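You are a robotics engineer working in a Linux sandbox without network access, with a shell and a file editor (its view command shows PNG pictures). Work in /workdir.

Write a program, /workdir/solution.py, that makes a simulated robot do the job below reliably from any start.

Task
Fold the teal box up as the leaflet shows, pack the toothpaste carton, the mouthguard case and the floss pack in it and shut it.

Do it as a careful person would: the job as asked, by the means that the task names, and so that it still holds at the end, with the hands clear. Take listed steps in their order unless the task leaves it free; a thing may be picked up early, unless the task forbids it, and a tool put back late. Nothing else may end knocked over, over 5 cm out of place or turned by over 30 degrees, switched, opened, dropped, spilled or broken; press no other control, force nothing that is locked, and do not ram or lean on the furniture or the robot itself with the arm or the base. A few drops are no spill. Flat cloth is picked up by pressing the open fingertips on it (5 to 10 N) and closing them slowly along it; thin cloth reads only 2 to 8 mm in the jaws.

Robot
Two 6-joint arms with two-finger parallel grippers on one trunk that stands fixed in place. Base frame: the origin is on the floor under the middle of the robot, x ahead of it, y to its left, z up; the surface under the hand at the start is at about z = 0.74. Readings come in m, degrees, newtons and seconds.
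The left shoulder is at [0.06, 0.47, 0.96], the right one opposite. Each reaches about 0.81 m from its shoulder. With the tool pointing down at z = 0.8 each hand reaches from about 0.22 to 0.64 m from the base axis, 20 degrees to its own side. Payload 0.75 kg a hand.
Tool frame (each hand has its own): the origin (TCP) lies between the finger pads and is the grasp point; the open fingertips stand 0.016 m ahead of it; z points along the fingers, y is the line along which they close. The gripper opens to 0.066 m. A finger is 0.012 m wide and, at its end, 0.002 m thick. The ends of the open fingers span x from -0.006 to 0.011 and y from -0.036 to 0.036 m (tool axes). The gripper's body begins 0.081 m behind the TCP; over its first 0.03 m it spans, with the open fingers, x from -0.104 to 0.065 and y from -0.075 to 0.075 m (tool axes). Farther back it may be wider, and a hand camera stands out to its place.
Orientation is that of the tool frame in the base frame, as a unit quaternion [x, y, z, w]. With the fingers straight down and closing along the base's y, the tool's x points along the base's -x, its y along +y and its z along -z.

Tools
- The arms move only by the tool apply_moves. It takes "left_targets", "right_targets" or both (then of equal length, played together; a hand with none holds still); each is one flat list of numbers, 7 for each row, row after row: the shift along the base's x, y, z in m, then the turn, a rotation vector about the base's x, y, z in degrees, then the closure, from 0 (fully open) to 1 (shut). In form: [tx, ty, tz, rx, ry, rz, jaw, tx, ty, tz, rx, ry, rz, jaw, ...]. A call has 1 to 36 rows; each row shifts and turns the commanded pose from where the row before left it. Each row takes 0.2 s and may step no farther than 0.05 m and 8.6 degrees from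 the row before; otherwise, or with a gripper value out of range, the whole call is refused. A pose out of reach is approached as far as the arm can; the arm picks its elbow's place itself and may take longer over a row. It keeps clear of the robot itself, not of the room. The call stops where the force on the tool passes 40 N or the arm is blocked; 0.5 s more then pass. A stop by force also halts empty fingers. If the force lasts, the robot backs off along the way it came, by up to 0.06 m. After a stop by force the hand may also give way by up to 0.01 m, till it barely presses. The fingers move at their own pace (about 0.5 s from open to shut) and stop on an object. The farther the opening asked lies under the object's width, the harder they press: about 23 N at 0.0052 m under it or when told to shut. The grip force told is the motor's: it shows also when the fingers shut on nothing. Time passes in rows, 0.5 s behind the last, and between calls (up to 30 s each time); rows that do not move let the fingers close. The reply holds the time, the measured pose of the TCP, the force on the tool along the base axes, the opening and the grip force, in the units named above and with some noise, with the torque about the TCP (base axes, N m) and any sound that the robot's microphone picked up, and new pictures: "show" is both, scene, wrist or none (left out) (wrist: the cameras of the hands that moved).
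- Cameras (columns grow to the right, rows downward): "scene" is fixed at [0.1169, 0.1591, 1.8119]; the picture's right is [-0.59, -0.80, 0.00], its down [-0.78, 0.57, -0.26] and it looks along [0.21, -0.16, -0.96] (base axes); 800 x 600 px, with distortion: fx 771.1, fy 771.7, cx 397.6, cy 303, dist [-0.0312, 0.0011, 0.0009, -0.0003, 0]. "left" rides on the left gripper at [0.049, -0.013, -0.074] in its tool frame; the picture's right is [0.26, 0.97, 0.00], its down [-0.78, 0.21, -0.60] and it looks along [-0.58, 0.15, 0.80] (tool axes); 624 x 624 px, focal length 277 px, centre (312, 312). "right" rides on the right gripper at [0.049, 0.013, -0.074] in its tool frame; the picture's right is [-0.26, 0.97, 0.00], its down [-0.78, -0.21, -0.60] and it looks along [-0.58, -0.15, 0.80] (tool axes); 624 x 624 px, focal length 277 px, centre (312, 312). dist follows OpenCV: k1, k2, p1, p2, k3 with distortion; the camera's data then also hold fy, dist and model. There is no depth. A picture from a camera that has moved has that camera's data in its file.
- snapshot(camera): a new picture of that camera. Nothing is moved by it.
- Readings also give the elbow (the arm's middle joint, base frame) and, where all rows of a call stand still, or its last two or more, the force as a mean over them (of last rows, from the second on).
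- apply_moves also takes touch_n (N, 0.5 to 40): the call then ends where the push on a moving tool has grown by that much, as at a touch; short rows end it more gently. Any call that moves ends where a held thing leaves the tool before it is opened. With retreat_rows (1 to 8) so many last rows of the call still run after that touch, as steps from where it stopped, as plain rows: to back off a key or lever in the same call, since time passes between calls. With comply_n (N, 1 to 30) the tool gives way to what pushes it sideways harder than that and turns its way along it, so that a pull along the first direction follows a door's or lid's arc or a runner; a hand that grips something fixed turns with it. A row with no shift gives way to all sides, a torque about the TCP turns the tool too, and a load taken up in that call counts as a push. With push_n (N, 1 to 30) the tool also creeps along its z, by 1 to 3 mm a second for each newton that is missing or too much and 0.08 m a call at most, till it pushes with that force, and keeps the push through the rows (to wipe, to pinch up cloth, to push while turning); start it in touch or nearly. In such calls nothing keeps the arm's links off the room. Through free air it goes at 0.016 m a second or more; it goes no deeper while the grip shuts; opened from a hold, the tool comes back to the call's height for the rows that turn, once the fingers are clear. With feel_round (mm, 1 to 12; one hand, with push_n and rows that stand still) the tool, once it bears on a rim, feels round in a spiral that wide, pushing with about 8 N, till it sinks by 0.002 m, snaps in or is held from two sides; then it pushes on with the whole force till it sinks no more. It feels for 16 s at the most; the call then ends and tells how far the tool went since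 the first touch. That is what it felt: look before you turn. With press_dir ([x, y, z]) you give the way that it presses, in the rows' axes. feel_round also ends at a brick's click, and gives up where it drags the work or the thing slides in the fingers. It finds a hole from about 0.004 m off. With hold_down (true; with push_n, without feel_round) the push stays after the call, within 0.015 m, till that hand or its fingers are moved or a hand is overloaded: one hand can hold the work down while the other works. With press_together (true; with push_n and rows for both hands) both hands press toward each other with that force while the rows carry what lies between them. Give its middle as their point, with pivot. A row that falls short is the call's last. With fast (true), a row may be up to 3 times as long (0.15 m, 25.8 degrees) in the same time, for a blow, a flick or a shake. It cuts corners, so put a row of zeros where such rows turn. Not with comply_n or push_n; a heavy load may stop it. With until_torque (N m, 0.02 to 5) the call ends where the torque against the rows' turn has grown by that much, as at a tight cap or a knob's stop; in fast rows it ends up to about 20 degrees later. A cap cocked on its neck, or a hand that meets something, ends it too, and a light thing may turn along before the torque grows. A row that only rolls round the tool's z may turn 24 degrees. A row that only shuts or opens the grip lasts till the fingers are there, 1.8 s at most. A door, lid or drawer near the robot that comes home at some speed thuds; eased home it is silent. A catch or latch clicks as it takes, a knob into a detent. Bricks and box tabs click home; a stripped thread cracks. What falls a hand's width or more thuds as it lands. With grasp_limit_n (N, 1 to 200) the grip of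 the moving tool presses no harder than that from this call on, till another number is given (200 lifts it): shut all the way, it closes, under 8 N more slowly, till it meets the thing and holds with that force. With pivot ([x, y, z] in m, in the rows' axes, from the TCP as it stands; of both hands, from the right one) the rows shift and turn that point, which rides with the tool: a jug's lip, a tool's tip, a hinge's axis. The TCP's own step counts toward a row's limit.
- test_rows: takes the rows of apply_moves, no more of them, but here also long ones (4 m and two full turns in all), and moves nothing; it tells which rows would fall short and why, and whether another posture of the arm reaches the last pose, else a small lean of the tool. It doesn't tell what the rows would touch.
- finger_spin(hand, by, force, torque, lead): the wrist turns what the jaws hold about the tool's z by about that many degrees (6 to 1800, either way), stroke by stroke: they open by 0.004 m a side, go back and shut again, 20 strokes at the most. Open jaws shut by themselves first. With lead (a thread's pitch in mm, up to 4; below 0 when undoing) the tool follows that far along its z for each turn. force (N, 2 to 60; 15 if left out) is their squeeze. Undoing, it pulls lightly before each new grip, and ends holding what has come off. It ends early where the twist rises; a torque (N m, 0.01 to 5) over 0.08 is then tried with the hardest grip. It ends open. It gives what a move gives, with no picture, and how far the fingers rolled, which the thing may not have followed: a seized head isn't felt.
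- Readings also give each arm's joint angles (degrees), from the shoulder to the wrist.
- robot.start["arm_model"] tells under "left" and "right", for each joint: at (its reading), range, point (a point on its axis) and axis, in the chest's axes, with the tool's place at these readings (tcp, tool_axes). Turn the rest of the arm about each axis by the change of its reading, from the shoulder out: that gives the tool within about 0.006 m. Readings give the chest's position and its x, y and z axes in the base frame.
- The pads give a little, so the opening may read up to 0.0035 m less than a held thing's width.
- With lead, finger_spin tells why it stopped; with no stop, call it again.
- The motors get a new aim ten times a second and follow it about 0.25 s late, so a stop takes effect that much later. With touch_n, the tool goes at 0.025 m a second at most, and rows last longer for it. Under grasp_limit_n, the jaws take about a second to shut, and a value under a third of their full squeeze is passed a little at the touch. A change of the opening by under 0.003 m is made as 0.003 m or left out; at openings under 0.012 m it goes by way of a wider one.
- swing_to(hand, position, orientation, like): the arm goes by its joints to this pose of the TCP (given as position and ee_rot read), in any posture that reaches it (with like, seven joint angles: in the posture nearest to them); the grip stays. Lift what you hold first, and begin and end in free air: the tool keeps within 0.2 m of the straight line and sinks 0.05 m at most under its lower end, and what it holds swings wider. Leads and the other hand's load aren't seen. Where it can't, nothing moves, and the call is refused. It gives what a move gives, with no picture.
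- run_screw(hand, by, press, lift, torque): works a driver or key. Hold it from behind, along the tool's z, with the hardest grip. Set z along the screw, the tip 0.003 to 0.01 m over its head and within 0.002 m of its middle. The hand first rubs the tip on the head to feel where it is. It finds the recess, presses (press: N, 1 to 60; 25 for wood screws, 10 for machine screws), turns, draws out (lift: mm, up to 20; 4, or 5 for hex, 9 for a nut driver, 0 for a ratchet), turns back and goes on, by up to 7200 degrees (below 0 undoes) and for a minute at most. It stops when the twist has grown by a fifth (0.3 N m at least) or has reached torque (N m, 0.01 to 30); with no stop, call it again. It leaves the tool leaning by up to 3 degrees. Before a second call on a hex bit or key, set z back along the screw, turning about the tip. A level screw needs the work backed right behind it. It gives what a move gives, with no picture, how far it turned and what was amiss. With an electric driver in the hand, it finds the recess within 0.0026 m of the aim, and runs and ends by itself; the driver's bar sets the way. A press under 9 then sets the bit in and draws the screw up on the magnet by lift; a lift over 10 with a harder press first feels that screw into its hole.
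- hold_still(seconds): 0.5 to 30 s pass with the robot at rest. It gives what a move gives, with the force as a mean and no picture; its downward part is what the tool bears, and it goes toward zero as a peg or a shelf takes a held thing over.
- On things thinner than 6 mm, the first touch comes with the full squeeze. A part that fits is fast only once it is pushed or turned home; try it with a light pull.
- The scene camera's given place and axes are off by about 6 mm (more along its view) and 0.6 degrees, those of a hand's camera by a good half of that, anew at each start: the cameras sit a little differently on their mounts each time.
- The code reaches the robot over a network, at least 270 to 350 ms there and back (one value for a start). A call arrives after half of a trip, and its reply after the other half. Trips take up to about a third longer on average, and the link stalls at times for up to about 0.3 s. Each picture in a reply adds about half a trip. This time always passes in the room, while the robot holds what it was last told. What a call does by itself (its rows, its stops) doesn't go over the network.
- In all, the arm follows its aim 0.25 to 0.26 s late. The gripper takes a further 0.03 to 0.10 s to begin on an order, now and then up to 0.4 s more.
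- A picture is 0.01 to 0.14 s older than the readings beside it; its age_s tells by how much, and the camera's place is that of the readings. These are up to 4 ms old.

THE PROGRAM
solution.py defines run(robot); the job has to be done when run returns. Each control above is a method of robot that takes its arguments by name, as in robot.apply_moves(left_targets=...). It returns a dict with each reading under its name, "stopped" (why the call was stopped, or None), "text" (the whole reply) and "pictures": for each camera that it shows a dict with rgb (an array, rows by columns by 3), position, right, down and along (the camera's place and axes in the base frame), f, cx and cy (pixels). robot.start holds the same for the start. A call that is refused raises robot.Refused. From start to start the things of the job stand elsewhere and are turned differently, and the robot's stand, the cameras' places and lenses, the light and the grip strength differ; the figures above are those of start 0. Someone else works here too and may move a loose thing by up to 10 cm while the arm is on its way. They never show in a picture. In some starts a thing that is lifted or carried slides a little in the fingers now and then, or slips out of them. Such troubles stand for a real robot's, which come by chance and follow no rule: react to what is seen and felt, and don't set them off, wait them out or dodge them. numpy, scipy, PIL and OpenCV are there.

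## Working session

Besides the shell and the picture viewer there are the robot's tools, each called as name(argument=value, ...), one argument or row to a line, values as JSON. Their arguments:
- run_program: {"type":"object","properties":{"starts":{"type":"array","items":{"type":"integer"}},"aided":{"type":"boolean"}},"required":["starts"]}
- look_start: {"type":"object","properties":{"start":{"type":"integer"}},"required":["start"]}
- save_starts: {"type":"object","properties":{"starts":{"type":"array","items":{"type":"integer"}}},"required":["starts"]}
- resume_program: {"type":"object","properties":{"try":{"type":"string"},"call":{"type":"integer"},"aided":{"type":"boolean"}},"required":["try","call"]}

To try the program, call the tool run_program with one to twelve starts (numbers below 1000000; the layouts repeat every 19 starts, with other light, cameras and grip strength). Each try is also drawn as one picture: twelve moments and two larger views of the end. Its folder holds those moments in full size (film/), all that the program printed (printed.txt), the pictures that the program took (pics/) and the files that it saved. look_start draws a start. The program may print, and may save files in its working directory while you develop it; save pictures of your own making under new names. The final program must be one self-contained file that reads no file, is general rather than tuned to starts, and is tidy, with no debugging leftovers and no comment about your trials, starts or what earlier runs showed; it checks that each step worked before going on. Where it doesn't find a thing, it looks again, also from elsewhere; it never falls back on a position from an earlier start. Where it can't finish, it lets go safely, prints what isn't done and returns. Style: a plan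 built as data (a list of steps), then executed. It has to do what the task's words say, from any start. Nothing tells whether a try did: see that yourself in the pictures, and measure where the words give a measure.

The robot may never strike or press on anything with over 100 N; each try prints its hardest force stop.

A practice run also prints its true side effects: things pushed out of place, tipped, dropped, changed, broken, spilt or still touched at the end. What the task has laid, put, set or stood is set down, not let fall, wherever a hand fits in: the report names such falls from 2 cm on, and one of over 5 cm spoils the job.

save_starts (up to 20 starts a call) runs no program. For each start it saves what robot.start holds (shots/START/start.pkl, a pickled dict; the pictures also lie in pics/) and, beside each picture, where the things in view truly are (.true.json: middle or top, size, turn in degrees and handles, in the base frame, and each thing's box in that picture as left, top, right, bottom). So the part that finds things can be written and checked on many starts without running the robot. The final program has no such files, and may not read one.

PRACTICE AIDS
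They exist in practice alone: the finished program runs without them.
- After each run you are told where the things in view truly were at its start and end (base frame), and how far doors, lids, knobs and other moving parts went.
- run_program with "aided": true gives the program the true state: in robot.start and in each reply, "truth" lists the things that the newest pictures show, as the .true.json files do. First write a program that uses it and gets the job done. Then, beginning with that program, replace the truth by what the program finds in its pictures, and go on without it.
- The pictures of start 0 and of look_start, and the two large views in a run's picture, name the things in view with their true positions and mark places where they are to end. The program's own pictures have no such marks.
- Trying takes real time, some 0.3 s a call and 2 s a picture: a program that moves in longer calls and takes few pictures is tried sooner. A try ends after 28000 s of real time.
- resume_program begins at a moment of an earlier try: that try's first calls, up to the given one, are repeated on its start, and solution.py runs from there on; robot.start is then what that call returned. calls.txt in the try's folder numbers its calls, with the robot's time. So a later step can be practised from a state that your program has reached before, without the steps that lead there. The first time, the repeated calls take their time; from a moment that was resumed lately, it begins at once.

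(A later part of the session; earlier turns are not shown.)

```bash
cd /workdir && cat src/c_track.py; cat dev/build.py
```

```text
# ---------------------------------------------------------------- seeing

class Picture:
    def __init__(self, camera, data):
        self.camera, self.data, self.rgb = camera, data, data["rgb"]
        self.focal = np.array([data["f"], data.get("fy", data["f"])])
        self.centre = np.array([data["cx"], data["cy"]]) - 0.5
        given = np.column_stack([data["right"], data["down"], data["along"]])
        self.frame = placed(Rotation.from_matrix(given).as_matrix(), data["position"])
        smooth = cv2.GaussianBlur(self.rgb.astype(np.float32), (0, 0), 0.7)
        r, g, b = np.moveaxis(smooth, 2, 0)
        self.brightness = smooth.max(2)
        self.chroma = (g + b) / 2 - r
        strength = (np.minimum(g, b) - r) / (g + r + 20)
        self.teal = (np.clip((strength - 0.08) / 0.1, 0, 1) * (b < 1.3 * g) * (g < 1.5 * b)).astype(np.float32)
        dark = ((self.brightness < 62) & (self.teal < 0.5)).astype(np.uint8)
        dark = cv2.dilate(cv2.morphologyEx(dark, cv2.MORPH_OPEN, np.ones((7, 7))), np.ones((7, 7)))
        self.clear = 1 - dark.astype(np.float32)

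    def project(self, frame, points):
        local = (points - frame[:3, 3]) @ frame[:3, :3]
        x, y = np.moveaxis(local[..., :2] / np.maximum(local[..., 2:], 1e-3), -1, 0)
        k1, k2, p1, p2, k3 = self.data.get("dist", np.zeros(5))
        r = np.minimum(x * x + y * y, 2)
        gain = 1 + r * (k1 + r * (k2 + r * k3))
        bent = [x * gain + 2 * p1 * x * y + p2 * (r + 2 * x * x), y * gain + p1 * (r + 2 * y * y) + 2 * p2 * x * y]
        return np.stack(bent, -1) * self.focal + self.centre


def sample(image, pixels, order=1):
    return map_coordinates(image, np.moveaxis(pixels[..., ::-1], -1, 0), order=order)


def profiles(pixels, normals, span):
    """Offsets up to span, and the pixels along each normal in half steps, 3 px farther both ways."""
    steps = np.arange(-span - 3, span + 3.01, 0.5)
    return steps[6:-6], pixels[:, None] + normals[:, None] * steps[:, None]


def best_offsets(offsets, strength):
    """Where each row of edge strengths peaks, to a fraction of a pixel, and how high."""
    row = np.arange(len(strength))
    peak = np.argmax(strength * np.exp(-0.5 * (offsets / offsets[-1]) ** 2), 1)
    before, at, after = (strength[row, np.clip(peak + k, 0, len(offsets) - 1)] for k in (-1, 0, 1))
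    return offsets[peak] + 0.5 * np.clip((before - after) / (2 * (before - 2 * at + after) - 1e-6), -0.5, 0.5), at


def fit_mount(picture, width):
    """The hand camera's frame in the tool, found from the outline of the fingers."""
    points, along = [], []
    for s in (1, -1):
        for back in np.arange(2, 30, 1.5):
            points += [[8.72 + 0.207 * back, s * (width / 2 + 2.5 + 0.414 * back), 16 - back],
                       [-0.96 - 0.35 * back, s * (width / 2 + 0.094 * back), 16 - back]]
            along += [[0.207 * s, 0.414, -s], [0.35 * s, -0.094, s]]
        for x in np.linspace(0.5, 7.3, 10):
            points.append([x, s * width / 2, 16])
            along.append([s, 0, 0])
    points, along = np.array(points) / 1000, np.array(along)
    prior, change = np.repeat([0.003, 0.3], 3), np.zeros(6)

    def seen(at, change):
        return picture.project(nudged(MOUNT[picture.camera], change), at)

    for span in (24, 16, 10, 5, 3):
        pixels = seen(points, change)
        normals = unit(seen(points + along * 1e-4, change) - pixels)[:, ::-1] * [1, -1]
        offsets, line = profiles(pixels, normals, span)
        grey = sample(picture.brightness, line)
        found, strength = best_offsets(offsets, np.where(grey[:, :-12] < 70, grey[:, 8:-4] - grey[:, 4:-8], 0))
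        edges = pixels + normals * found[:, None]
        for _ in range(4):
            miss = np.sum((seen(points, change) - edges) * normals, 1)
            slope = np.column_stack([np.sum((seen(points, change + step) - edges) * normals, 1) - miss
                                     for step in np.diag(prior) / 100]) * 100
            weight = (strength > 15) / (1 + (5 * miss / span) ** 2)
            change -= prior * np.linalg.solve(slope.T @ (slope * weight[:, None]) + np.eye(6),
                                              slope.T @ (weight * miss) + change / prior)
    return nudged(MOUNT[picture.camera], change), np.mean((strength > 15) & (np.abs(miss) < 0.7))


POSE, ANGLES, SCENE = slice(0, 3), slice(3, 17), slice(35, 41)
JOINTS = {"left": slice(17, 23), "right": slice(26, 32)}
SHIFT = {"left": slice(23, 26), "right": slice(32, 35)}
HAND_BALLS = [((0, 0, -0.14), 0.06), ((-0.095, 0, -0.115), 0.05), ((0.045, 0, -0.09), 0.04),
              ((0, 0.045, -0.09), 0.045), ((0, -0.045, -0.09), 0.045), ((0, 0, -0.035), 0.03)]
JOINT_DOUBT = np.array([1.0, 1.5, 1.5, 2.0, 2.0, 2.0])


class Tracker:
    """A Kalman filter over the box's pose and creases and the errors of both arms and the scene camera."""

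    def __init__(self):
        arm = [*JOINT_DOUBT, 0.003, 0.003, 0.003]
        self.x = np.zeros(41)
        self.cov = np.diag(np.r_[0.02, 0.02, 5, np.full(14, 0.5), arm, arm, np.repeat([0.006, 0.6], 3)] ** 2)
        self.joints, self.width, self.mount = {}, dict.fromkeys(HANDS, OPEN), dict(MOUNT)
        self.random = np.random.default_rng(0)

    def angle(self, name):
        return self.x[2 + NAMES.index(name)]

    def doubt(self, name):
        i = 2 + NAMES.index(name)
        return np.sqrt(self.cov[i, i])

    def expect(self, name, angle, doubt):
        i = 2 + NAMES.index(name)
        self.cov[i], self.cov[:, i] = 0, 0
        self.x[i], self.cov[i, i] = angle, doubt ** 2

    def may_have_slid(self, millimetres):
        self.cov[POSE, POSE] += np.diag([millimetres / 1000, millimetres / 1000, millimetres / 3]) ** 2

    def arm_moved(self, hand, joints):
        travel = np.abs(joints - self.joints.get(hand, joints))
        self.cov[JOINTS[hand], JOINTS[hand]] += np.diag(0.005 * travel)
        self.cov[SHIFT[hand], SHIFT[hand]] += np.eye(3) * 1e-8 * travel.sum()
        self.joints[hand] = joints

    def frames(self, x=None):
        x = self.x if x is None else x
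        return panel_frames(x[POSE], x[ANGLES])

    def rim(self, x=None):
        frames = self.frames(x)
        return np.einsum("nij,nj->ni", frames[RIM_PANEL, :3, :3], RIM_POINT) + frames[RIM_PANEL, :3, 3]

    def tool(self, hand, joints=None, x=None):
        """The tool's true frame at these joint readings."""
        x = self.x if x is None else x
        tool = forward(hand, (self.joints[hand] if joints is None else joints) + x[JOINTS[hand]])[0]
        return placed(tool[:3, :3], tool[:3, 3] + x[SHIFT[hand]])

    def camera(self, picture, x=None):
        x = self.x if x is None else x
        if picture.camera == "scene":
            return nudged(picture.frame, x[SCENE])
        return self.tool(picture.camera, x=x) @ self.mount[picture.camera]

    def hidden(self, picture, eye, points):
        """Which points the robot's own arms or base plate hide."""
        rays = points - eye
        hidden = (picture.camera == "scene") & (eye[0] + rays[:, 0] * (0.84 - eye[2]) / rays[:, 2] < 0.185)
        for hand in HANDS:
            links = forward(hand, self.joints[hand] + self.x[JOINTS[hand]])[2][[0, 2, 3]]
            balls = [(c, 0.055) for a, b in zip(links, links[1:]) for c in np.linspace(a, b, 8)]
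            balls += [(apply(self.tool(hand), c), radius) for c, radius in HAND_BALLS]
            if hand == picture.camera:
                knuckles = [(0.017, side * (self.width[hand] / 2000 + 0.014), -0.043) for side in (1, -1)]
                balls = [(c, 0.017) for c in apply(self.tool(hand), knuckles)]
            for centre, radius in balls:
                nearest = np.clip(rays @ (centre - eye) / np.sum(rays * rays, 1), 0, 1)
                hidden |= np.linalg.norm(eye + rays * nearest[:, None] - centre, axis=1) < radius
        return hidden

    def edges(self, picture, x, probe=1.5, ignore=()):
        """The rim points at which teal should end: panel, point, pixel, outward normal and m per pixel."""
        frames, camera = self.frames(x), self.camera(picture, x)
        eye = camera[:3, 3]
        points = self.rim(x)
        along = np.einsum("nij,nj->ni", frames[RIM_PANEL, :3, :3], RIM_ALONG)
        pixels, depth = picture.project(camera, points), (points - eye) @ camera[:3, 2]
        keep = np.flatnonzero((depth > 0.02) & (sample(picture.clear, pixels) > 0.5) & ~np.isin(RIM_PANEL, ignore))
        keep = keep[~self.hidden(picture, eye, points[keep])]
        keep = keep[cast_rays(frames, eye, points[keep])[0] > 1 - 0.0005 / depth[keep]]
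        points, pixels, along = points[keep], pixels[keep], along[keep]
        tangents = picture.project(camera, points + along * 1e-4) - pixels
        normals = unit(tangents)[:, ::-1] * [1, -1]
        across = unit(np.cross(along, points - eye))
        rate = np.sum((picture.project(camera, points + across * 1e-4) - pixels) * normals, 1) / 1e-4
        across /= np.where(np.abs(rate) < 1, 1, rate)[:, None]
        ahead, behind = (cast_rays(frames, eye, points + s * probe * across)[1] for s in (1, -1))
        out = np.where(behind, 1, -1)[:, None]
        lit = np.cross(along, frames[RIM_PANEL[keep], :3, 2])[:, 2] > 0.3
        beyond, within = (cast_rays(frames, eye, points + px * out * across)[1] for px in (2.5 * probe, -4))
        use = (ahead != behind) & within & (lit | ~beyond)
        return RIM_PANEL[keep][use], points[use], pixels[use], (normals * out)[use], (across * out)[use]

    def slopes(self, picture, x, panels, points, across):
        """How many pixels each edge point moves outward for a change of each state."""
        frames, pull = self.frames(x), across / np.sum(across * across, 1, keepdims=True)

        def about(axis, pivot):
            return np.radians(np.sum(pull * np.cross(axis, points - pivot), 1))

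        slopes = np.zeros((len(points), 41))
        slopes[:, POSE] = np.column_stack([pull[:, :2], about(EZ, frames[0, :3, 3])])
        for i in range(1, len(NAMES)):
            slopes[:, 2 + i] = CARRIED_BY[panels, i] * about(frames[i, :3, :3] @ CREASE_AXIS[i],
                                                            apply(frames[i], CREASE_POINT[i]))
        hand = picture.camera
        if hand == "scene":
            eye = self.camera(picture, x)[:3, 3]
            slopes[:, SCENE] = -np.column_stack([pull, *(about(axis, eye) for axis in np.eye(3))])
        else:
            _, joint_axes, pivots = forward(hand, self.joints[hand] + x[JOINTS[hand]])
            slopes[:, JOINTS[hand]] = -np.column_stack(list(map(about, joint_axes, pivots + x[SHIFT[hand]])))
            slopes[:, SHIFT[hand]] = -pull
        return slopes

    @staticmethod
    def find_edges(picture, pixels, normals, span):
        """How far outward of each pixel the teal ends, and whether it does so within span."""
        offsets, line = profiles(pixels, normals, span)
        chroma, teal, clear = (sample(image, line) for image in (picture.chroma, picture.teal, picture.clear))
        faded = (teal[:, 9:-3] < 0.5) | (np.minimum(chroma[:, 7:-5], chroma[:, 9:-3]) < 0.55 * chroma[:, 2:-10])
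        ends = (teal[:, 2:-10] > 0.7) & faded & (clear[:, 8:-4] > 0.9)
        found, strength = best_offsets(offsets, (chroma[:, 4:-8] - chroma[:, 8:-4]) * ends)
        return found, strength > 6

    def align_roughly(self, picture, x, ignore):
        """A random search within the present doubt for the state that covers the teal best."""
        root = np.linalg.cholesky(self.cov + 1e-12 * np.eye(41))
        mean, spread = np.linalg.solve(root, x - self.x), np.eye(41) * 1.3
        for blur in (10, 6, 3):
            x = self.x + root @ mean
            panels, points, pixels, normals, across = (a[::2] for a in self.edges(picture, x, 4, ignore))
            if len(panels) < 10:
                break
            slopes = self.slopes(picture, x, panels, points, across) @ root
            basis = np.linalg.svd(slopes, full_matrices=False)[2][:8]
            cover = cv2.GaussianBlur((picture.teal - 0.5) * picture.clear, (0, 0), blur / 2)
            step, doubt = np.zeros(len(basis)), basis @ spread @ basis.T
            for _ in range(4):
                trials = np.vstack([step, self.random.multivariate_normal(step, doubt, 400)])
                moved = pixels + (trials @ (slopes @ basis.T).T)[..., None] * normals
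                score = (sample(cover, moved - blur * normals, 0) - sample(cover, moved + blur * normals, 0)).sum(1)
                best = trials[np.argsort(np.sum((mean + trials @ basis) ** 2, 1) - 2 * score)[:30]]
                step, doubt = best.mean(0), np.cov(best.T) + 0.15 * doubt
            mean, spread = mean + step @ basis, spread * 0.3
        return self.x + root @ mean

    def align(self, picture, x, spans, ignore=()):
        """Fit the edges; returns the state and its covariance."""
        cov = self.cov
        for span in spans:
            panels, points, pixels, normals, across = self.edges(picture, x, ignore=ignore)
            found, ok = self.find_edges(picture, pixels, normals, span)
            slopes = self.slopes(picture, x, panels, points, across)
            wanted = found + slopes @ (x - self.x)
            for _ in range(4):
                miss = wanted - slopes @ (x - self.x)
                weight = ok / (1 + (4 * miss / span) ** 2) / (1.5 + span / 4) ** 2
                cov = np.linalg.solve(np.eye(41) + self.cov @ slopes.T @ (slopes * weight[:, None]), self.cov)
                x = self.x + cov @ slopes.T @ (weight * wanted)
        return x, (cov + cov.T) / 2

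    def agreement(self, picture, x, span=2):
        """For each panel, how many of its edge points were found and how many were expected."""
        panels, _, pixels, normals, _ = self.edges(picture, x)
        ok = self.find_edges(picture, pixels, normals, span)[1]
        return np.bincount(panels, ok, len(NAMES)), np.bincount(panels, minlength=len(NAMES))

    def scan(self, picture, name, angles):
        """How well the picture agrees with each of these angles of a crease."""
        x, scores = self.x.copy(), []
        for x[2 + NAMES.index(name)] in angles:
            found, expected = self.agreement(picture, x)
            scores.append(np.sum(found - 0.5 * expected))
        return np.array(scores)

    def search(self, picture, turns):
        """Look for the box all over the table, turned by any of these angles from its last known yaw."""
        camera, cell = self.camera(picture), 0.004
        eye, pose = camera[:3, 3], self.x[POSE].copy()
        grid = np.stack(np.meshgrid(np.arange(-0.3, 1.1, cell), np.arange(-0.9, 0.9, cell)), -1)
        ground = np.concatenate([grid, np.full_like(grid[..., :1], TABLE)], -1)
        view = sample((picture.teal - 0.5) * picture.clear, picture.project(camera, ground))
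        view[self.hidden(picture, eye, ground.reshape(-1, 3)).reshape(view.shape)] = 0
        shape = np.zeros((181, 181), np.uint8)
        for frame, name in zip(self.frames(), NAMES):
            rays = apply(frame, [(x / 1000, y / 1000, 0) for x, y in PANELS[name][3]]) - eye
            shadow = eye[:2] + rays[:, :2] * (TABLE - eye[2]) / rays[:, 2:]
            cv2.fillConvexPoly(shape, np.int32(np.round((shadow - pose[:2]) / cell + 90)), 1)
        pattern = 2 * shape.astype(np.float32) - cv2.dilate(shape, np.ones((11, 11)))
        matches = []
        for angle in turns:
            turned = cv2.warpAffine(pattern, cv2.getRotationMatrix2D((90, 90), -float(angle), 1), (181, 181))
            _, score, _, (column, row) = cv2.minMaxLoc(cv2.matchTemplate(view, turned, cv2.TM_CCORR))
            matches.append((score, *grid[row + 90, column + 90], wrap(pose[2] + angle)))
        self.x[POSE] = max(matches)[1:]
        self.cov[POSE], self.cov[:, POSE] = 0, 0
        self.may_have_slid(10)

    def update(self, picture):
        """Take a picture in. Returns the share of the expected edges that it shows; a poor fit is dropped.

        Panels whose angle is in much doubt are left out."""
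        unsure = [i for i in range(1, len(NAMES)) if self.doubt(NAMES[i]) > 8]
        ignore = CARRIED_BY[:, unsure].any(1)
        x = self.align_roughly(picture, self.x, np.flatnonzero(ignore))
        x, cov = self.align(picture, x, (10, 6, 4, 3, 2), np.flatnonzero(ignore))
        found, expected = (counts[~ignore].sum() for counts in self.agreement(picture, x))
        share = found / max(expected, 40)
        if share >= 0.6:
            self.x, self.cov = x, cov
        return share
"""build.py [--from RUN STEP [AS]] [--last N] [--watch]"""
import sys,glob,pickle,zlib,base64
a=sys.argv[1:]; src=''.join(open(f).read() for f in sorted(glob.glob('/workdir/src/?_*.py')))
res=None
if '--from' in a:
    i=a.index('--from'); d=sorted(glob.glob(f'/workdir/runs/{a[i+1]}*'))[0]; k=int(a[i+2]); calls,st=pickle.load(open(d+'/marks.pkl','rb'))[k]
    if len(a)>i+3 and a[i+3].isdigit(): k=int(a[i+3])
    res=base64.b64encode(zlib.compress(pickle.dumps((k,calls,st)))).decode(); print('resume',d.split('/')[-1],'call',calls)
last=int(a[a.index('--last')+1]) if '--last' in a else None
open('/workdir/solution.py','w').write(src+f'\nRESUME={res!r}\nLAST={last}\nWATCH={"--watch" in a}\nTRIES={1 if "--once" in a else 6}\n'+open('/workdir/dev/harness.py').read())
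```

```bash
cd /workdir && cat dev/harness.py; cat dev/dry.py; cat dev/s.sh; cat dev/st.sh; cat dev/lg.py; cat dev/sub.py; ls runs | tail -30
```

```text
# ---- dev harness
import pickle, base64, copy, zlib, traceback
_notes=open('notes.txt','w')
_print=print
def print(*a): _print(*a,file=_notes,flush=True)
np.set_printoptions(precision=3, suppress=True, linewidth=200)
TRUE={'left side':'near side','right side':'far side','left front ear':'near front ear','right front ear':'far front ear','left back ear':'near back ear','right back ear':'far back ear','front wall':'front wall','wall top':'wall top','inner wall':'inner wall','back wall':'back wall','lid':'lid','left lid wing':'near wing','right lid wing':'far wing','lid flap':'flap'}
SHORT=dict(zip(NAMES[1:],'ns fs nfe ffe nbe fbe front top inner back lid nw fw flap'.split()))
def truth_of(things):
    T={t['name']:t for t in things}
    ang={TRUE[n[9:]]:t['now'] for n,t in T.items() if n[9:] in TRUE}
    b=T.get('teal box')
    return (np.array([*b['centre'][:2],b['yaw'],b['tilt']]) if b else None),ang
def state_of(rig):
    return copy.deepcopy(dict(tracker=rig.tracker.__dict__,arms={h:{k:v for k,v in a.__dict__.items() if k!='tracker'} for h,a in rig.arms.items()},
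        rest={k:v for k,v in rig.__dict__.items() if k not in('robot','tracker','arms','reply','log','marks','calls','seen','known','parked')}))
def restore(rig,st):
    rig.tracker.__dict__.update(st['tracker']); rig.__dict__.update(st['rest'])
    for h,a in rig.arms.items(): a.__dict__.update(st['arms'][h])
_last={}
class DevRig(Rig):
    def __init__(s,robot):
        super().__init__(robot); s.log=[('start',robot.start,None)]; s.marks={}; s.calls=0; s.known={}
    def call(s,control,**a):
        before=state_of(s); r=super().call(control,**a); s.calls+=1; r['args']=(control,a); s.log.append((s.calls,r,before))
        txt=r['text']; s.known.update(truth_of(r.get('truth') or [])[1])
        if r.get('stopped'): print(s.calls,'STOP',r['stopped'][:150])
        if 'out of reach' in txt: print(s.calls,'REACH',txt.split('out of reach')[1].split('\n')[0][35:])
        if r.get('heard'): print(s.calls,'HEARD',r['heard'])
        return r
    def move(s,*a,**k):
        if WATCH: k['options']={**(k.get('options') or {}),'show':'wrist'} if k.get('pressing') else k.get('options')
        ok=super().move(*a,**k)
        if k.get('pressing') and WATCH and getattr(s,'loud',True):
            for h in HANDS:
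                if h in k:
                    arm=s.arms[h]; print(f'  {s.calls} {h[0]} err',(s.box().frame[:3,:3].T@(arm.here().position-arm.way_at(arm.goal).position)*1000).round(1),'F',arm.force.round().astype(int),f'w={arm.width:.1f} f={s.reply[h+"_finger_force"]}',s.tell())
        return ok
    def tell(s,est=False):
        r=s.reply
        p,a=truth_of(r.get('truth') or []); out=''; a=s.known
        if p is not None: out+=(f'd{((s.tracker.x[POSE]-p[:3])*[1000,1000,1]).round(1)}' if est else f'{p}')
        for n in NAMES[1:]:
            if n in a and (abs(a[n]-_last.get(n,0))>1.5 or est and abs(s.tracker.angle(n)-a[n])>4 and s.tracker.doubt(n)<8): out+=f' {SHORT[n]}={a[n]:.0f}'+(f'({s.tracker.angle(n):.0f})' if est and abs(s.tracker.angle(n)-a[n])>1.5 else '')
        if not est: _last.update({n:v for n,v in a.items() if abs(v-_last.get(n,0))>1.5})
        return out
def note(rig,text): 'press' in text and not WATCH or print(' ',rig.calls,text,rig.tell())
def note_thing(rig,camera,thing,pose):
    t=[t for t in rig.reply.get('truth') or [] if t['name']==thing.name]
    if pose is None or not t: return print(' ',rig.calls,camera,thing.name[:5],None if pose is None else pose.round(3))
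    t=t[0]; m=1 if thing.labelled else 2
    print(' ',rig.calls,camera,thing.name[:5],pose.round(3),'d',((pose[:2]-t['centre'][:2])*1000).round(),round(wrap(m*(pose[2]-t['yaw']))/m),*(['tilt',t['tilt']] if t['tilt'] else []))
ATTEMPTS=TRIES
def note_trouble(rig,e): print(' ',rig.calls,'TROUBLE',str(e)[:80],[t.name for t in traceback.extract_tb(e.__traceback__)][1:4],rig.tell())
_update=Tracker.update
def run(robot):
    rig=DevRig(robot); first=0
    def update(t,p):
        sh=_update(t,p); e=rig.tell(True)
        if WATCH or sh<0.85 or '(' in e: print(f'  {rig.calls} see {p.camera} {sh:.2f}',e)
        return sh
    Tracker.update=update
    if RESUME:
        first,rig.calls,st=pickle.loads(zlib.decompress(base64.b64decode(RESUME))); restore(rig,st)
        if 'left_position' in robot.start:
            for a in rig.arms.values(): a.read(robot.start)
    try:
        for i,(words,*step) in list(enumerate(PLAN))[first:LAST]:
            rig.marks[i]=(rig.calls,state_of(rig)); print(f"== {i} {words} call {rig.calls} t={rig.reply.get('time_s')}")
            if carry_out(rig,*step): print('FAILED'); return
        rig.marks[i+1]=(rig.calls,state_of(rig)); print(f"== {i+1} END call {rig.calls}",rig.tracker.x[POSE])
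    except Exception: traceback.print_exc(file=_notes,limit=-2); _notes.flush()
    finally:
        pickle.dump(rig.marks,open('marks.pkl','wb')); pickle.dump(rig.log,open('log.pkl','wb'))
"""kinematic dry run: perfect robot, no pictures; reports limits and clearances"""
import sys,glob,itertools
for f in sorted(glob.glob('/workdir/src/?_*.py')): exec(open(f).read())
np.set_printoptions(precision=3, suppress=True, linewidth=200)
BOXES=[(-35,35,-75,75,-111,-78),(-30,30,-38,38,-150,-111),(-125,-30,-25,25,-150,-85),(30,67,-28,28,-105,-72),(-35,35,-35,35,-235,-150)]
def cloud():
    P=[]
    for b in BOXES:
        g=np.array(list(itertools.product(*[np.linspace(b[2*i],b[2*i+1],max(2,int((b[2*i+1]-b[2*i])/12)+1)) for i in range(3)])))
        P.append(g[np.any([(g[:,i]==b[2*i])|(g[:,i]==b[2*i+1]) for i in range(3)],0)])
    return np.vstack(P)/1000
BODY=cloud()
from scipy.spatial import cKDTree
class Fake:
    class Refused(Exception): pass
    def __init__(s):
        s.q={'left':np.array([-51.8,16.3,78.8,0,85.5,-51.8]),'right':np.array([29,16.6,81.3,0,82.8,28.9])}; s.w={h:0.066 for h in HANDS}; s.t=0; s.worst={}; s.start=s.rep(); s.tag=''; import pickle,os; s.start['pictures']=pickle.load(open(f'/workdir/shots/{os.environ.get("S",0)}/start.pkl','rb'))['pictures']
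    def rep(s):
        r={"truth":None,"heard":"click","stopped":None,'text':'','time_s':s.t}
        for h in HANDS:
            r[h+'_joint angles']=np.insert(s.q[h]*JOINT_SIGN[h],2,0); r[h+'_position']=forward(h,s.q[h])[0][:3,3]; r[h+'_grip_width']=max(s.w[h],s.least); r[h+'_contact_force']=[0,0,0]; r[h+'_finger_force']=10
        return r
    def note(s,k,v,lim):
        if v<lim and v<s.worst.get(k,(1e9,))[0]: s.worst[k]=(round(float(v),1),s.n)
    n=0; hold=None; lid=None; least=0.003
    def apply_moves(s,left_targets=None,right_targets=None,**kw):
        T={h:np.reshape(v,(-1,7)) for h,v in zip(HANDS,(left_targets,right_targets)) if v is not None}; s.n+=1
        for i in range(len(next(iter(T.values())))):
            s.t+=0.2
            for h in T:
                f=nudged(forward(h,s.q[h])[0],T[h][i,:6]); q=inverse(h,f,s.q[h]); s.note(h[0]+' jump',-np.abs(q-s.q[h]).max(),-20); s.q[h]=q; pinch=kw.get('grasp_limit_n') in (8,12) and T[h][i,6]<1; s.w[h]=s.w[h] if pinch or (s.hold==T[h][i,6]) else 0.066*(1-T[h][i,6]); s.hold=T[h][i,6] if pinch or s.hold==T[h][i,6] else None
                for j in range(6): s.note(f'{h[0]} q{j+1}',min(q[j]-JOINT_LOW[j],JOINT_HIGH[j]-q[j]),4)
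                s.note(h[0]+' sing',abs(q[4]),12)
            P={h:apply(forward(h,s.q[h])[0],BODY) for h in HANDS}
            s.note('hands',cKDTree(P['left']).query(P['right'])[0].min()*1000,40)
            A={h:np.linspace(*forward(h,s.q[h])[2][[2,3]],12) for h in HANDS}
            s.note('forearm',min(cKDTree(P[a]).query(A[b])[0].min() for a,b in (HANDS,HANDS[::-1]))*1000-40,40)
            x=s.rig.tracker.x.copy()
            if s.lid is not None: x[[12,13,16]]=s.lid
            F=s.rig.tracker.frames(x); last=i==len(next(iter(T.values())))-1
            for h in T:
                p=P[h]; s.note(h[0]+' table',(p[:,2].min()-TABLE)*1000,15)
                s.note(h[0]+' plate',np.maximum(p[:,0]-0.18,p[:,2]-0.833).min()*1000,15)
                s.note(h[0]+' leaflet',((0.51-p[:,0])*cos(31)+(p[:,2]-TABLE)*sin(31)).min()*1000,15)
                for k in range(1,15):
                    if (F[k][2,2]<0.95 or F[k][2,3]>TABLE+0.01) and (k<10 or last or s.lid is None):
                        l=(p-F[k][:3,3])@F[k][:3,:3]; s.note(f'{h[0]} {NAMES[k]}',(l@PLANES[k,:,:3].T-PLANES[k,:,3]).max(1).min()*1000,10)
        s.t+=0.85
        if kw.get('grasp_limit_n')==14 and right_targets and right_targets[-1]==1: s.w['right']=0.009
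        return s.rep()
    def hold_still(s,seconds): s.t+=seconds; return s.rep()
STIFFNESS=STIFFNESS*1e6; DEAD_BAND=DEAD_BAND*0; SAG=SAG*0
def look(rig,cam):
    for n in NAMES[1:]: rig.tracker.expect(n,rig.tracker.angle(n),1)
    return 1
Rig.look=look; Rig.picture=lambda *a: None
def find_box(rig,*a,**k): rig.park(*HANDS); look(rig,0)
def note(*a): pass
Rig.bear=lambda *a: None
def truth_of(a): return None,{}
def measure(rig,name,*a):
    rig.park(*HANDS); rig.tracker.expect(name,90,1); return 40 if name=='back wall' else 120
Rig.press=lambda s,**w: s.move(step=4,pressing=True,**{h:[v] for h,v in w.items()})
_on_lid=on_lid
def on_lid(rig,name,point,back,lid,flap=55):
    fake.lid=(back,lid,flap); return _on_lid(rig,name,point,back,lid,flap)
def note_thing(*a): pass
START={'toothpaste carton':(0.43,-0.11,1),'mouthguard case':(0.39,-0.28,-67),'floss pack':(0.48,-0.01,-10)}
def sight(rig,camera,thing):
    rig.places.setdefault(thing.name,np.array(START[thing.name],float)); fake.least=thing.size[1]/1000; return True
_hold=hold_down
def hold_down(*a,**k):
    fake.least=0.009 if a[2]==(0,42) else 0.003; return _hold(*a,**k)
fake=Fake(); rig=Rig(fake); fake.rig=rig; rig.tracker.x[POSE]=0.35,0.2,-20
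def go(steps,quiet=0):
    for i,(_,place,f,*a) in enumerate(steps):
        fake.worst={}; fake.n=0; fake.lid=None; fake.least=0.003
        if place: slide_box(rig,place)
        if f is get_ready: rig.park(*HANDS)
        else:
            try: f(rig,*a)
            except AttributeError as e: print(e)
        if i>=quiet: print(i,f.__name__,getattr(a[0],'name','') if a else '',f't={fake.t:.0f}',fake.worst)
if __name__=='__main__': go(PLAN,int(sys.argv[1]) if len(sys.argv)>1 else 0)
#!/bin/bash
# s.sh run : troubles and last step of each start
for d in /workdir/runs/$1*; do echo "## $(basename $d) $(grep '^==' $d/notes.txt | tail -1 | cut -c1-60) $(tail -1 $d/notes.txt | cut -c1-${E:-60})"
awk '/^==/{s=$2} /TROUBLE|Error|thud/{print "  s" s, $0}' $d/notes.txt | sed -E "s/stopped in row ([0-9]+) \((l|r)[a-z]* hand\): the force[^[]*/FORCE \2\1 /; s/TROUBLE //; s/'//g; s/ +/ /g" | cut -c1-${W:-130}; done
#!/bin/bash
# st.sh run step : the notes of one step
sed -n "/^== $2 /,/^== $(($2+1)) /p" /workdir/runs/$1*/notes.txt | sed -E 's/\[ *0\.[0-9]+ +-?0\.[0-9]+ +-?[0-9]+\. +0\. +\]//; s/ +/ /g; s/\[ /[/g' | grep -v -E "${X:-^$}" | cut -c1-${W:-120}
import sys,glob,pickle,re,copy
for f in sorted(glob.glob('/workdir/src/?_*.py')): exec(open(f).read())
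np.set_printoptions(precision=1,suppress=True,linewidth=200)
TRUE={'left side':'near side','right side':'far side','left front ear':'near front ear','right front ear':'far front ear','left back ear':'near back ear','right back ear':'far back ear','front wall':'front wall','wall top':'wall top','inner wall':'inner wall','back wall':'back wall','lid':'lid','left lid wing':'near wing','right lid wing':'far wing','lid flap':'flap'}
def runs(p): return sorted(glob.glob(f'/workdir/runs/{p}*'))
def calls(d):
    """n, step, reply, state before, true angles so far, true box"""
    L=pickle.load(open(d+'/log.pkl','rb')); M=sorted((c,k) for k,(c,_) in pickle.load(open(d+'/marks.pkl','rb')).items()); known={}; box=None
    for n,r,st in L[1:]:
        for t in r.get('truth') or []:
            if t['name'][9:] in TRUE: known[TRUE[t['name'][9:]]]=t['now']
            if t['name']=='teal box': box=t
        yield n,max([k for c,k in M if c<n],default=-1),r,st,dict(known),box
def tracker(st):
    T=Tracker(); T.__dict__.update(copy.deepcopy(st['tracker'])); return T
def sub(path,*pairs):
    path='/workdir/'+path; s=open(path).read()
    for a,b in pairs:
        assert s.count(a)==1,(path,a,s.count(a))
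        s=s.replace(a,b)
    open(path,'w').write(s)
def cut(path,a,b,new):
    path='/workdir/'+path; s=open(path).read(); assert s.count(a)==1,a
    i=s.index(a); j=s.index(b,i) if b else len(s); open(path,'w').write(s[:i]+new+s[j:])
054_start95
055_start95
056_start95
057_start95
058_start95
059_start95
060_start114
060_start115
060_start116
060_start117
060_start118
060_start119
060_start120
060_start121
060_start122
060_start123
060_start124
060_start131
063_start122
063_start200
063_start201
063_start202
063_start203
063_start204
063_start205
063_start206
063_start207
063_start210
063_start216
063_start232
```

```bash
cd /workdir && W=150 dev/s.sh 063
```

```text
## 063_start122 == 4 fold the far side up call 72 t=None FAILED
 s4 104 FORCE l2 [fold_up, stand_up, stroke] [ 0.356 0.132 -4. 0. ]
 s4 200 FORCE l1 [fold_up, stand_up, sweep] [ 0.349 0.136 -5. 0. ]
 s4 233 FORCE l1 [fold_up, stand_up, stroke] [ 0.34 0.136 -2. 0. ] fs=48
 s4 259 FORCE l2 [fold_up, stand_up, stroke] [ 0.348 0.13 -1. 0. ] fs=55
 s4 277 FORCE l2 [fold_up, stand_up, stroke] [ 0.341 0.131 -1. 0. ] fs=57
 s4 303 FORCE l2 [fold_up, stand_up, stroke] [0.345 0.131 0. 0. ] fs=59
## 063_start200 == 7 fold the front ears in call 370 t=None FAILED
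 s6 354 the far back ear is not between the fingers [fold_ears, turn_ear] [0.364 0.058 0. 0. ]
 s7 419 the box is not where it was [fold_ears, turn_ear, check] [ 0.351 -0.006 0. 0. ]
 s7 436 the box is not where it was [fold_ears, turn_ear, check] [ 0.351 -0.007 0. 0. ]
 s7 453 the box is not where it was [fold_ears, turn_ear, check] [ 0.353 -0.008 0. 0. ]
 s7 470 the box is not where it was [fold_ears, turn_ear, check] [ 0.354 -0.01 0. 0. ]
 s7 487 the box is not where it was [fold_ears, turn_ear, check] [ 0.355 -0.011 0. 0. ]
 s7 511 the box is not where it was [fold_ears, turn_ear, check] [ 0.349 -0.014 0. 0. ]
## 063_start201 == 12 crease the near wing call 704 t=None FAILED
 s1 16 the toothpaste carton is not between the fingers [set_aside, carry] [ 0.355 0.193 -10. 0. ]
 s8 404 FORCE r3 [lift_inner_wall, stroke, go] [ 0.353 -0.015 0. 0. ] top=3 inner=2
 s12 721 FORCE l3 [fold_up, stand_up, stroke] [ 0.402 -0.042 0. 0. ] nw=6
 s12 807 the near wing does not stand up [fold_up] [ 0.424 -0.049 -7. 0. ]
 s12 834 the near wing does not stand up [fold_up] [ 0.421 -0.047 -6. 0. ]
 s12 861 the near wing does not stand up [fold_up] [ 0.42 -0.048 -5. 0. ]
 s12 888 the near wing does not stand up [fold_up] [ 0.422 -0.049 -5. 0. ]
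 s12 915 the near wing does not stand up [fold_up] [ 0.425 -0.05 -6. 0. ]
## 063_start202 == 12 crease the near wing call 746 t=None FAILED
 s9 492 FORCE l6 [lock_front_wall, leave_front_wall, press] [ 0.348 -0.005 1. 0. ] fs=92 fbe=100 top=56
 s12 819 the near wing does not stand up [fold_up] [ 0.422 -0.044 -4. 0. ]
 s12 846 the near wing does not stand up [fold_up] [ 0.426 -0.041 -5. 0. ]
 s12 873 the near wing does not stand up [fold_up] [ 0.422 -0.041 -6. 0. ]
 s12 900 the near wing does not stand up [fold_up] [ 0.425 -0.039 -6. 0. ]
 s12 927 the near wing does not stand up [fold_up] [ 0.425 -0.038 -5. 0. ]
 s12 954 the near wing does not stand up [fold_up] [ 0.424 -0.042 -5. 0. ]
## 063_start203 == 7 fold the front ears in call 348 t=None FAILED
 s1 12 the toothpaste carton has moved [set_aside, carry] [ 0.323 0.225 20. 0. ]
 s4 74 FORCE l3 [slide_box, press, move] [ 0.323 0.225 20. 0. ]
 s4 86 FORCE l3 [slide_box, press, move] [ 0.323 0.225 20. 0. ]
 s4 193 FORCE l10 [fold_up, stand_up, sweep] [0.327 0.131 4. 0. ] fs=122
 s7 399 the near front ear is not between the fingers [fold_ears, turn_ear] [ 0.354 -0.012 0. 0. ]
 s7 427 the near front ear is not between the fingers [fold_ears, turn_ear] [ 0.35 -0.017 0. 0. ]
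 s7 447 the near front ear is not between the fingers [fold_ears, turn_ear] [ 0.35 -0.017 0. 0. ]
 s7 467 the near front ear is not between the fingers [fold_ears, turn_ear] [ 0.351 -0.019 0. 0. ]
 s7 487 the near front ear is not between the fingers [fold_ears, turn_ear] [ 0.352 -0.02 0. 0. ]
 s7 507 the near front ear is not between the fingers [fold_ears, turn_ear] [ 0.352 -0.02 0. 0. ]
## 063_start204 == 12 crease the near wing call 863 t=None FAILED
 s8 474 FORCE r3 [lift_inner_wall, stroke, go] [ 0.349 -0.005 0. 0. ] top=3 inner=2
 s9 543 FORCE r4 [lock_front_wall, roll_front_wall, lead] [ 0.363 0.034 -2. 0. ]
 s9 634 the tabs do not click in [lock_front_wall, click_tabs] [0.371 0.035 1. 0. ] ns=84 fs=87 nfe=86 ffe=86 front=50 top=51 inner=53
 s12 939 the near wing does not stand up [fold_up] [ 0.427 -0.043 -2. 0. ]
 s12 966 the near wing does not stand up [fold_up] [ 0.423 -0.041 -4. 0. ]
 s12 993 the near wing does not stand up [fold_up] [ 0.421 -0.04 -4. 0. ]
 s12 1020 the near wing does not stand up [fold_up] [ 0.421 -0.041 -5. 0. ]
 s12 1047 the near wing does not stand up [fold_up] [ 0.422 -0.041 -5. 0. ]
 s12 1074 the near wing does not stand up [fold_up] [ 0.419 -0.041 -5. 0. ]
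## 063_start205 == 19 END call 1013 [ 0.35   0.106 -0.969] == 19 END call 1013 [ 0.35   0.106 -0.969]
## 063_start206 == 19 END call 914 [ 0.347  0.098 -0.516] == 19 END call 914 [ 0.347  0.098 -0.516]
 s3 48 the floss pack has moved [set_aside, carry] [ 0.378 0.224 -13. 0. ]
 s8 408 FORCE r3 [lift_inner_wall, stroke, go] [ 0.351 -0.016 0. 0. ] inner=4
## 063_start207 == 12 crease the near wing call 802 t=None FAILED
 s1 8 the toothpaste carton is not where it was [set_aside, carry] [0.3 0.05 7. 0. ]
 s4 106 FORCE l2 [fold_up, stand_up, stroke] [0.311 0.126 2. 0. ]
 s10 548 FORCE l2 [fold_up, stand_up, sweep] [ 0.346 -0.056 -1. 0. ]
 s11 675 FORCE l2 [fold_up, stand_up, stroke] [ 0.324 -0.04 5. 0. ]
 s11 771 FORCE l2 [fold_up, stand_up, sweep] [ 0.329 -0.042 11. 0. ]
 s12 860 FORCE l2 [fold_up, stand_up, stroke] [ 0.411 -0.04 -1. 0. ]
 s12 947 the near wing does not stand up [fold_up] [ 0.434 -0.043 -11. 0. ]
 s12 982 the near wing does not stand up [fold_up] [ 0.424 -0.042 -7. 0. ]
 s12 1009 the near wing does not stand up [fold_up] [ 0.424 -0.043 -6. 0. ]
 s12 1036 the near wing does not stand up [fold_up] [ 0.427 -0.044 -5. 0. ]
 s12 1064 the near wing does not stand up [fold_up] [ 0.426 -0.041 -5. 0. ]
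## 063_start210 == 19 END call 957 [ 0.346  0.101 -1.496] == 19 END call 957 [ 0.346  0.101 -1.496]
 s2 32 the mouthguard case has moved [set_aside, carry] [ 0.346 0.132 -2. 0. ]
 s2 46 the mouthguard case has moved [set_aside, carry] [ 0.346 0.132 -2. 0. ]
 s2 58 the mouthguard case has moved [set_aside, carry] [ 0.346 0.132 -2. 0. ]
 s2 70 the mouthguard case has moved [set_aside, carry] [ 0.346 0.132 -2. 0. ]
 s5 239 FORCE l1 [fold_up, stand_up, stroke] [0.394 0.131 5. 0. ]
 s7 421 the near front ear is not between the fingers [fold_ears, turn_ear] [ 0.351 -0.011 -1. 0. ]
 s7 440 the near front ear is not between the fingers [fold_ears, turn_ear] [ 0.353 -0.014 -2. 0. ]
## 063_start216 == 5 fold the near side up call 245 t=None FAILED
 s2 30 the mouthguard case has moved [set_aside, carry] [0.266 0.201 6. 0. ]
 s2 43 a place is out of reach [set_aside, carry, move] [0.266 0.201 6. 0. ]
 s4 122 FORCE l2 [fold_up, stand_up, stroke] [0.347 0.134 0. 0. ] fs=4
 s5 322 FORCE l2 [fold_up, stand_up, sweep] [0.409 0.129 5. 0. ]
 s5 327 the box is not in sight [find_box] [ 0.196 0.159 -2. 50. ] ns=86 back=-2
 s5 328 the box is not in sight [find_box] [ 0.196 0.159 -2. 50. ]
 s5 329 the box is not in sight [find_box] [ 0.196 0.159 -2. 50. ]
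 s5 330 the box is not in sight [find_box] [ 0.196 0.16 -2. 50. ]
 s5 331 the box is not in sight [find_box] [ 0.196 0.16 -2. 50. ]
## 063_start232 == 7 fold the front ears in call 487 t=None FAILED
 s4 90 the box does not slide to its place [slide_box] [0.359 0.13 6. 0. ]
 s7 545 the near front ear is not between the fingers [fold_ears, turn_ear] [ 0.346 -0.013 -1. 0. ]
 s7 565 the near front ear is not between the fingers [fold_ears, turn_ear] [ 0.348 -0.016 -1. 0. ]
 s7 585 the near front ear is not between the fingers [fold_ears, turn_ear] [ 0.349 -0.017 -1. 0. ]
 s7 604 the near front ear is not between the fingers [fold_ears, turn_ear] [ 0.349 -0.016 -1. 0. ]
 s7 623 the near front ear is not between the fingers [fold_ears, turn_ear] [ 0.349 -0.016 -1. 0. ]
 s7 643 the near front ear is not between the fingers [fold_ears, turn_ear] [ 0.349 -0.016 -1. 0. ]
```

```bash
cd /workdir && for s in 200 203 210 232 205; do echo "#### $s"; W=130 dev/st.sh 063_start$s 6 | head -24;  W=130 dev/st.sh 063_start$s 7 | head -22; done
```

```text
#### 200
== 6 fold the back ears in call 296 t=None
 305 see left 0.98 d[2.6 -3.2 0.3] ffe=-10(-6)
 312 see right 1.00 d[2.3 -3.1 0.3] ffe=-10(-6)
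 327 let go fs=84 fbe=90
 339 let go nbe=90
 342 measured far back ear 8.0 
 343 see scene 0.97 d[3. -3.1 0.3] fbe=90(7)
 343 measured near back ear 107.0 
 345 see right 1.00 d[3. -3.1 0.3] nbe=90(107) fbe=90(7)
 350 see left 0.86 d[1. -4.1 0.3] nbe=90(107) fbe=90(7)
 352 see left 0.73 d[1. -5.1 0.3] nbe=90(107) fbe=90(7)
 354 TROUBLE the far back ear is not between the fingers ['fold_ears', 'turn_ear'] 
 362 see scene 1.00 d[2.1 -3.1 0.5] nbe=90(107)
 364 see left 1.00 d[2.1 -3.1 0.5] nbe=90(107)
 369 see scene 0.99 d[2.9 -3.5 0.6] nbe=90(107)
 370 see scene 0.99 d[2.9 -3.5 0.6] nbe=90(107)
 370 measured far back ear 91.0 
== 7 fold the front ears in call 370 t=None
== 7 fold the front ears in call 370 t=None
 372 see left 1.00 d[2.9 -3.5 0.6] nbe=90(107)
 377 see scene 1.00 d[2.3 -2.9 -0. ] nbe=90(107)
 379 see left 0.85 d[2.3 -2.9 -0. ] nbe=90(107)
 384 see right 0.98 d[1.2 -1.9 -0. ] nbe=90(107)
 386 see right 0.97 d[1.3 -1.9 -0. ] nbe=90(107)
 394 let go ffe=87
 396 see right 0.99 d[-0.2 -0.2 0.2] nbe=90(107)
 398 see right 0.97 d[-0.1 -0.6 0.4] nbe=90(107)
 406 let go nfe=86
 409 see scene 1.00 d[3.2 -3.8 0.3] nbe=90(107)
 409 measured far front ear 53.0 
 410 see scene 0.99 d[3.2 -3.8 0.3] ffe=87(53) nbe=90(107)
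 410 measured near front ear 57.0 
 412 see left 0.88 d[3.2 -3.8 0.3] nfe=86(57) ffe=87(53) nbe=90(107)
 417 see right 0.47 d[1.2 -1.8 0.3] nfe=86(57) ffe=87(53) nbe=90(107)
 419 see right 0.59 d[1.2 -1.8 0.3] nfe=86(57) ffe=87(53) nbe=90(107)
 419 TROUBLE the box is not where it was ['fold_ears', 'turn_ear', 'check'] 
 427 see scene 0.98 d[2.9 -3.7 0.2] nfe=86(57) ffe=87(53) nbe=90(107)
 429 see left 0.90 d[2.9 -3.7 0.2] nfe=86(57) ffe=87(53) nbe=90(107)
 434 see right 0.50 d[2.9 -2.7 0.2] nfe=86(57) ffe=87(53) nbe=90(107)
 436 see right 0.54 d[2.9 -2.7 0.2] nfe=86(57) ffe=87(53) nbe=90(107)
#### 203
== 6 fold the back ears in call 299 t=None
 301 see left 0.98 d[1.5 3.8 -0.5] nfe=1(-5)
 332 let go fbe=90
 344 let go nbe=89
 347 measured far back ear 90.0 
 348 measured near back ear 88.0 
== 7 fold the front ears in call 348 t=None
== 7 fold the front ears in call 348 t=None
 372 let go ffe=87
 384 let go nfe=87
 387 measured far front ear 94.0 
 388 see scene 0.99 d[1.6 2. -0.1] ffe=87(94)
 388 measured near front ear 0.0 
 390 see left 1.00 d[1.6 2. -0.1] nfe=87(0) ffe=87(94)
 395 see right 0.98 d[-1.2 4. -0. ] nfe=87(-0)
 397 see right 0.97 d[-1.1 4. -0. ] nfe=87(-1)
 399 TROUBLE the near front ear is not between the fingers ['fold_ears', 'turn_ear'] 
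 416 measured near front ear 0.0 
 418 see left 1.00 d[1.9 1.2 -0.6] nfe=87(0)
 423 see right 0.97 d[0.9 3.2 -0.6] nfe=87(1)
 425 see right 0.94 d[1. 3.2 -0.6] nfe=87(1)
 427 TROUBLE the near front ear is not between the fingers ['fold_ears', 'turn_ear'] 
 436 measured near front ear 0.0 
 438 see left 1.00 d[1.8 1.8 -0.7] nfe=87(0)
 443 see right 0.98 d[1.8 1.8 -0.7] nfe=87(1)
 445 see right 0.96 d[1.8 1.8 -0.7] nfe=87(0)
 447 TROUBLE the near front ear is not between the fingers ['fold_ears', 'turn_ear'] 
 456 measured near front ear 1.0 
 458 see left 1.00 d[2. 1.4 -0.7] nfe=87(1)
#### 210
== 6 fold the back ears in call 324 t=None
 326 see left 0.99 d[3.2 -0.3 0.3] nfe=-0(-5)
 356 let go fs=84 fbe=91
 368 let go nbe=89
 371 measured far back ear 102.0 
 372 see scene 0.99 d[3.3 -0.9 0.3] fbe=91(102)
 372 measured near back ear 87.0 
== 7 fold the front ears in call 372 t=None
== 7 fold the front ears in call 372 t=None
 374 see left 1.00 d[3.3 -0.9 0.3] fbe=91(102)
 379 see scene 0.99 d[2.1 -0.6 -0.5] fbe=91(102)
 381 see left 0.80 d[2.2 -0.6 -0.5] fbe=91(100)
 385 see right 0.94 d[2.1 0.4 -0.5] fbe=91(99)
 387 see right 0.95 d[2.1 0.4 -0.5] fbe=91(98)
 395 let go ffe=87
 397 see right 0.97 d[0.9 2.2 -0.4] fbe=91(98)
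 399 see right 0.99 d[0.8 1.8 -0.3] fbe=91(98)
 407 let go nfe=87
 410 see scene 0.98 d[2.6 -0.5 -0.5] fbe=91(98)
 410 measured far front ear 93.0 
 411 see scene 0.99 d[2.6 -0.5 -0.5] ffe=87(93) fbe=91(98)
 411 measured near front ear -1.0 
 413 see left 0.99 d[2.7 -0.5 -0.5] nfe=87(-1) ffe=87(93)
 417 see right 0.85 d[1.9 0.6 -0.5] nfe=87(-0)
 419 see right 0.88 d[1.9 0.7 -0.5] nfe=87(3)
 421 TROUBLE the near front ear is not between the fingers ['fold_ears', 'turn_ear'] 
 430 measured near front ear -1.0 
 432 see left 0.99 d[3.3 -0.8 -0.6] nfe=87(-1)
 436 see right 0.96 d[2.3 1.3 0.4] nfe=87(2)
 438 see right 0.84 d[1.3 1.3 0.4] nfe=87(3)
#### 232
== 6 fold the back ears in call 438 t=None
 471 let go fs=84 fbe=90
 483 let go nbe=89
 486 measured far back ear 85.0 
 487 measured near back ear 89.0 
== 7 fold the front ears in call 487 t=None
== 7 fold the front ears in call 487 t=None
 518 let go ffe=86
 530 let go nfe=87
 533 measured far front ear 93.0 
 534 see scene 0.99 d[4.9 0.4 0.3] ffe=86(93)
 534 measured near front ear 2.0 
 536 see left 0.99 d[4.9 0.4 0.3] nfe=87(2) ffe=86(93)
 541 see right 0.92 d[3.9 0.4 0.3] nfe=87(5)
 543 see right 0.93 d[4. 0.4 0.3] nfe=87(5)
 545 TROUBLE the near front ear is not between the fingers ['fold_ears', 'turn_ear'] 
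 554 measured near front ear 1.0 
 556 see left 0.99 d[4.2 0.1 0.3] nfe=87(1)
 561 see right 0.93 d[3.2 2.1 0.3] nfe=87(3)
 563 see right 0.93 d[2.2 2.2 0.3] nfe=87(3)
 565 TROUBLE the near front ear is not between the fingers ['fold_ears', 'turn_ear'] 
 574 measured near front ear 1.0 
 576 see left 0.99 d[4.8 0.3 0.2] nfe=87(1)
 581 see right 0.89 d[3.8 1.3 0.2] nfe=87(4)
 583 see right 0.94 d[3.8 1.3 0.2] nfe=87(4)
 585 TROUBLE the near front ear is not between the fingers ['fold_ears', 'turn_ear'] 
 594 measured near front ear 1.0 
 596 see left 0.99 d[4.7 0.2 0.2] nfe=87(1)
#### 205
== 6 fold the back ears in call 387 t=None
 420 let go fbe=89
 432 let go nbe=90
 435 measured far back ear 89.0 
 436 measured near back ear 90.0 
== 7 fold the front ears in call 436 t=None
== 7 fold the front ears in call 436 t=None
 460 let go ffe=86
 472 let go nfe=86
 475 measured far front ear 86.0 
 476 measured near front ear 88.0 
== 8 lift the edge of the front wall call 476 t=None
```

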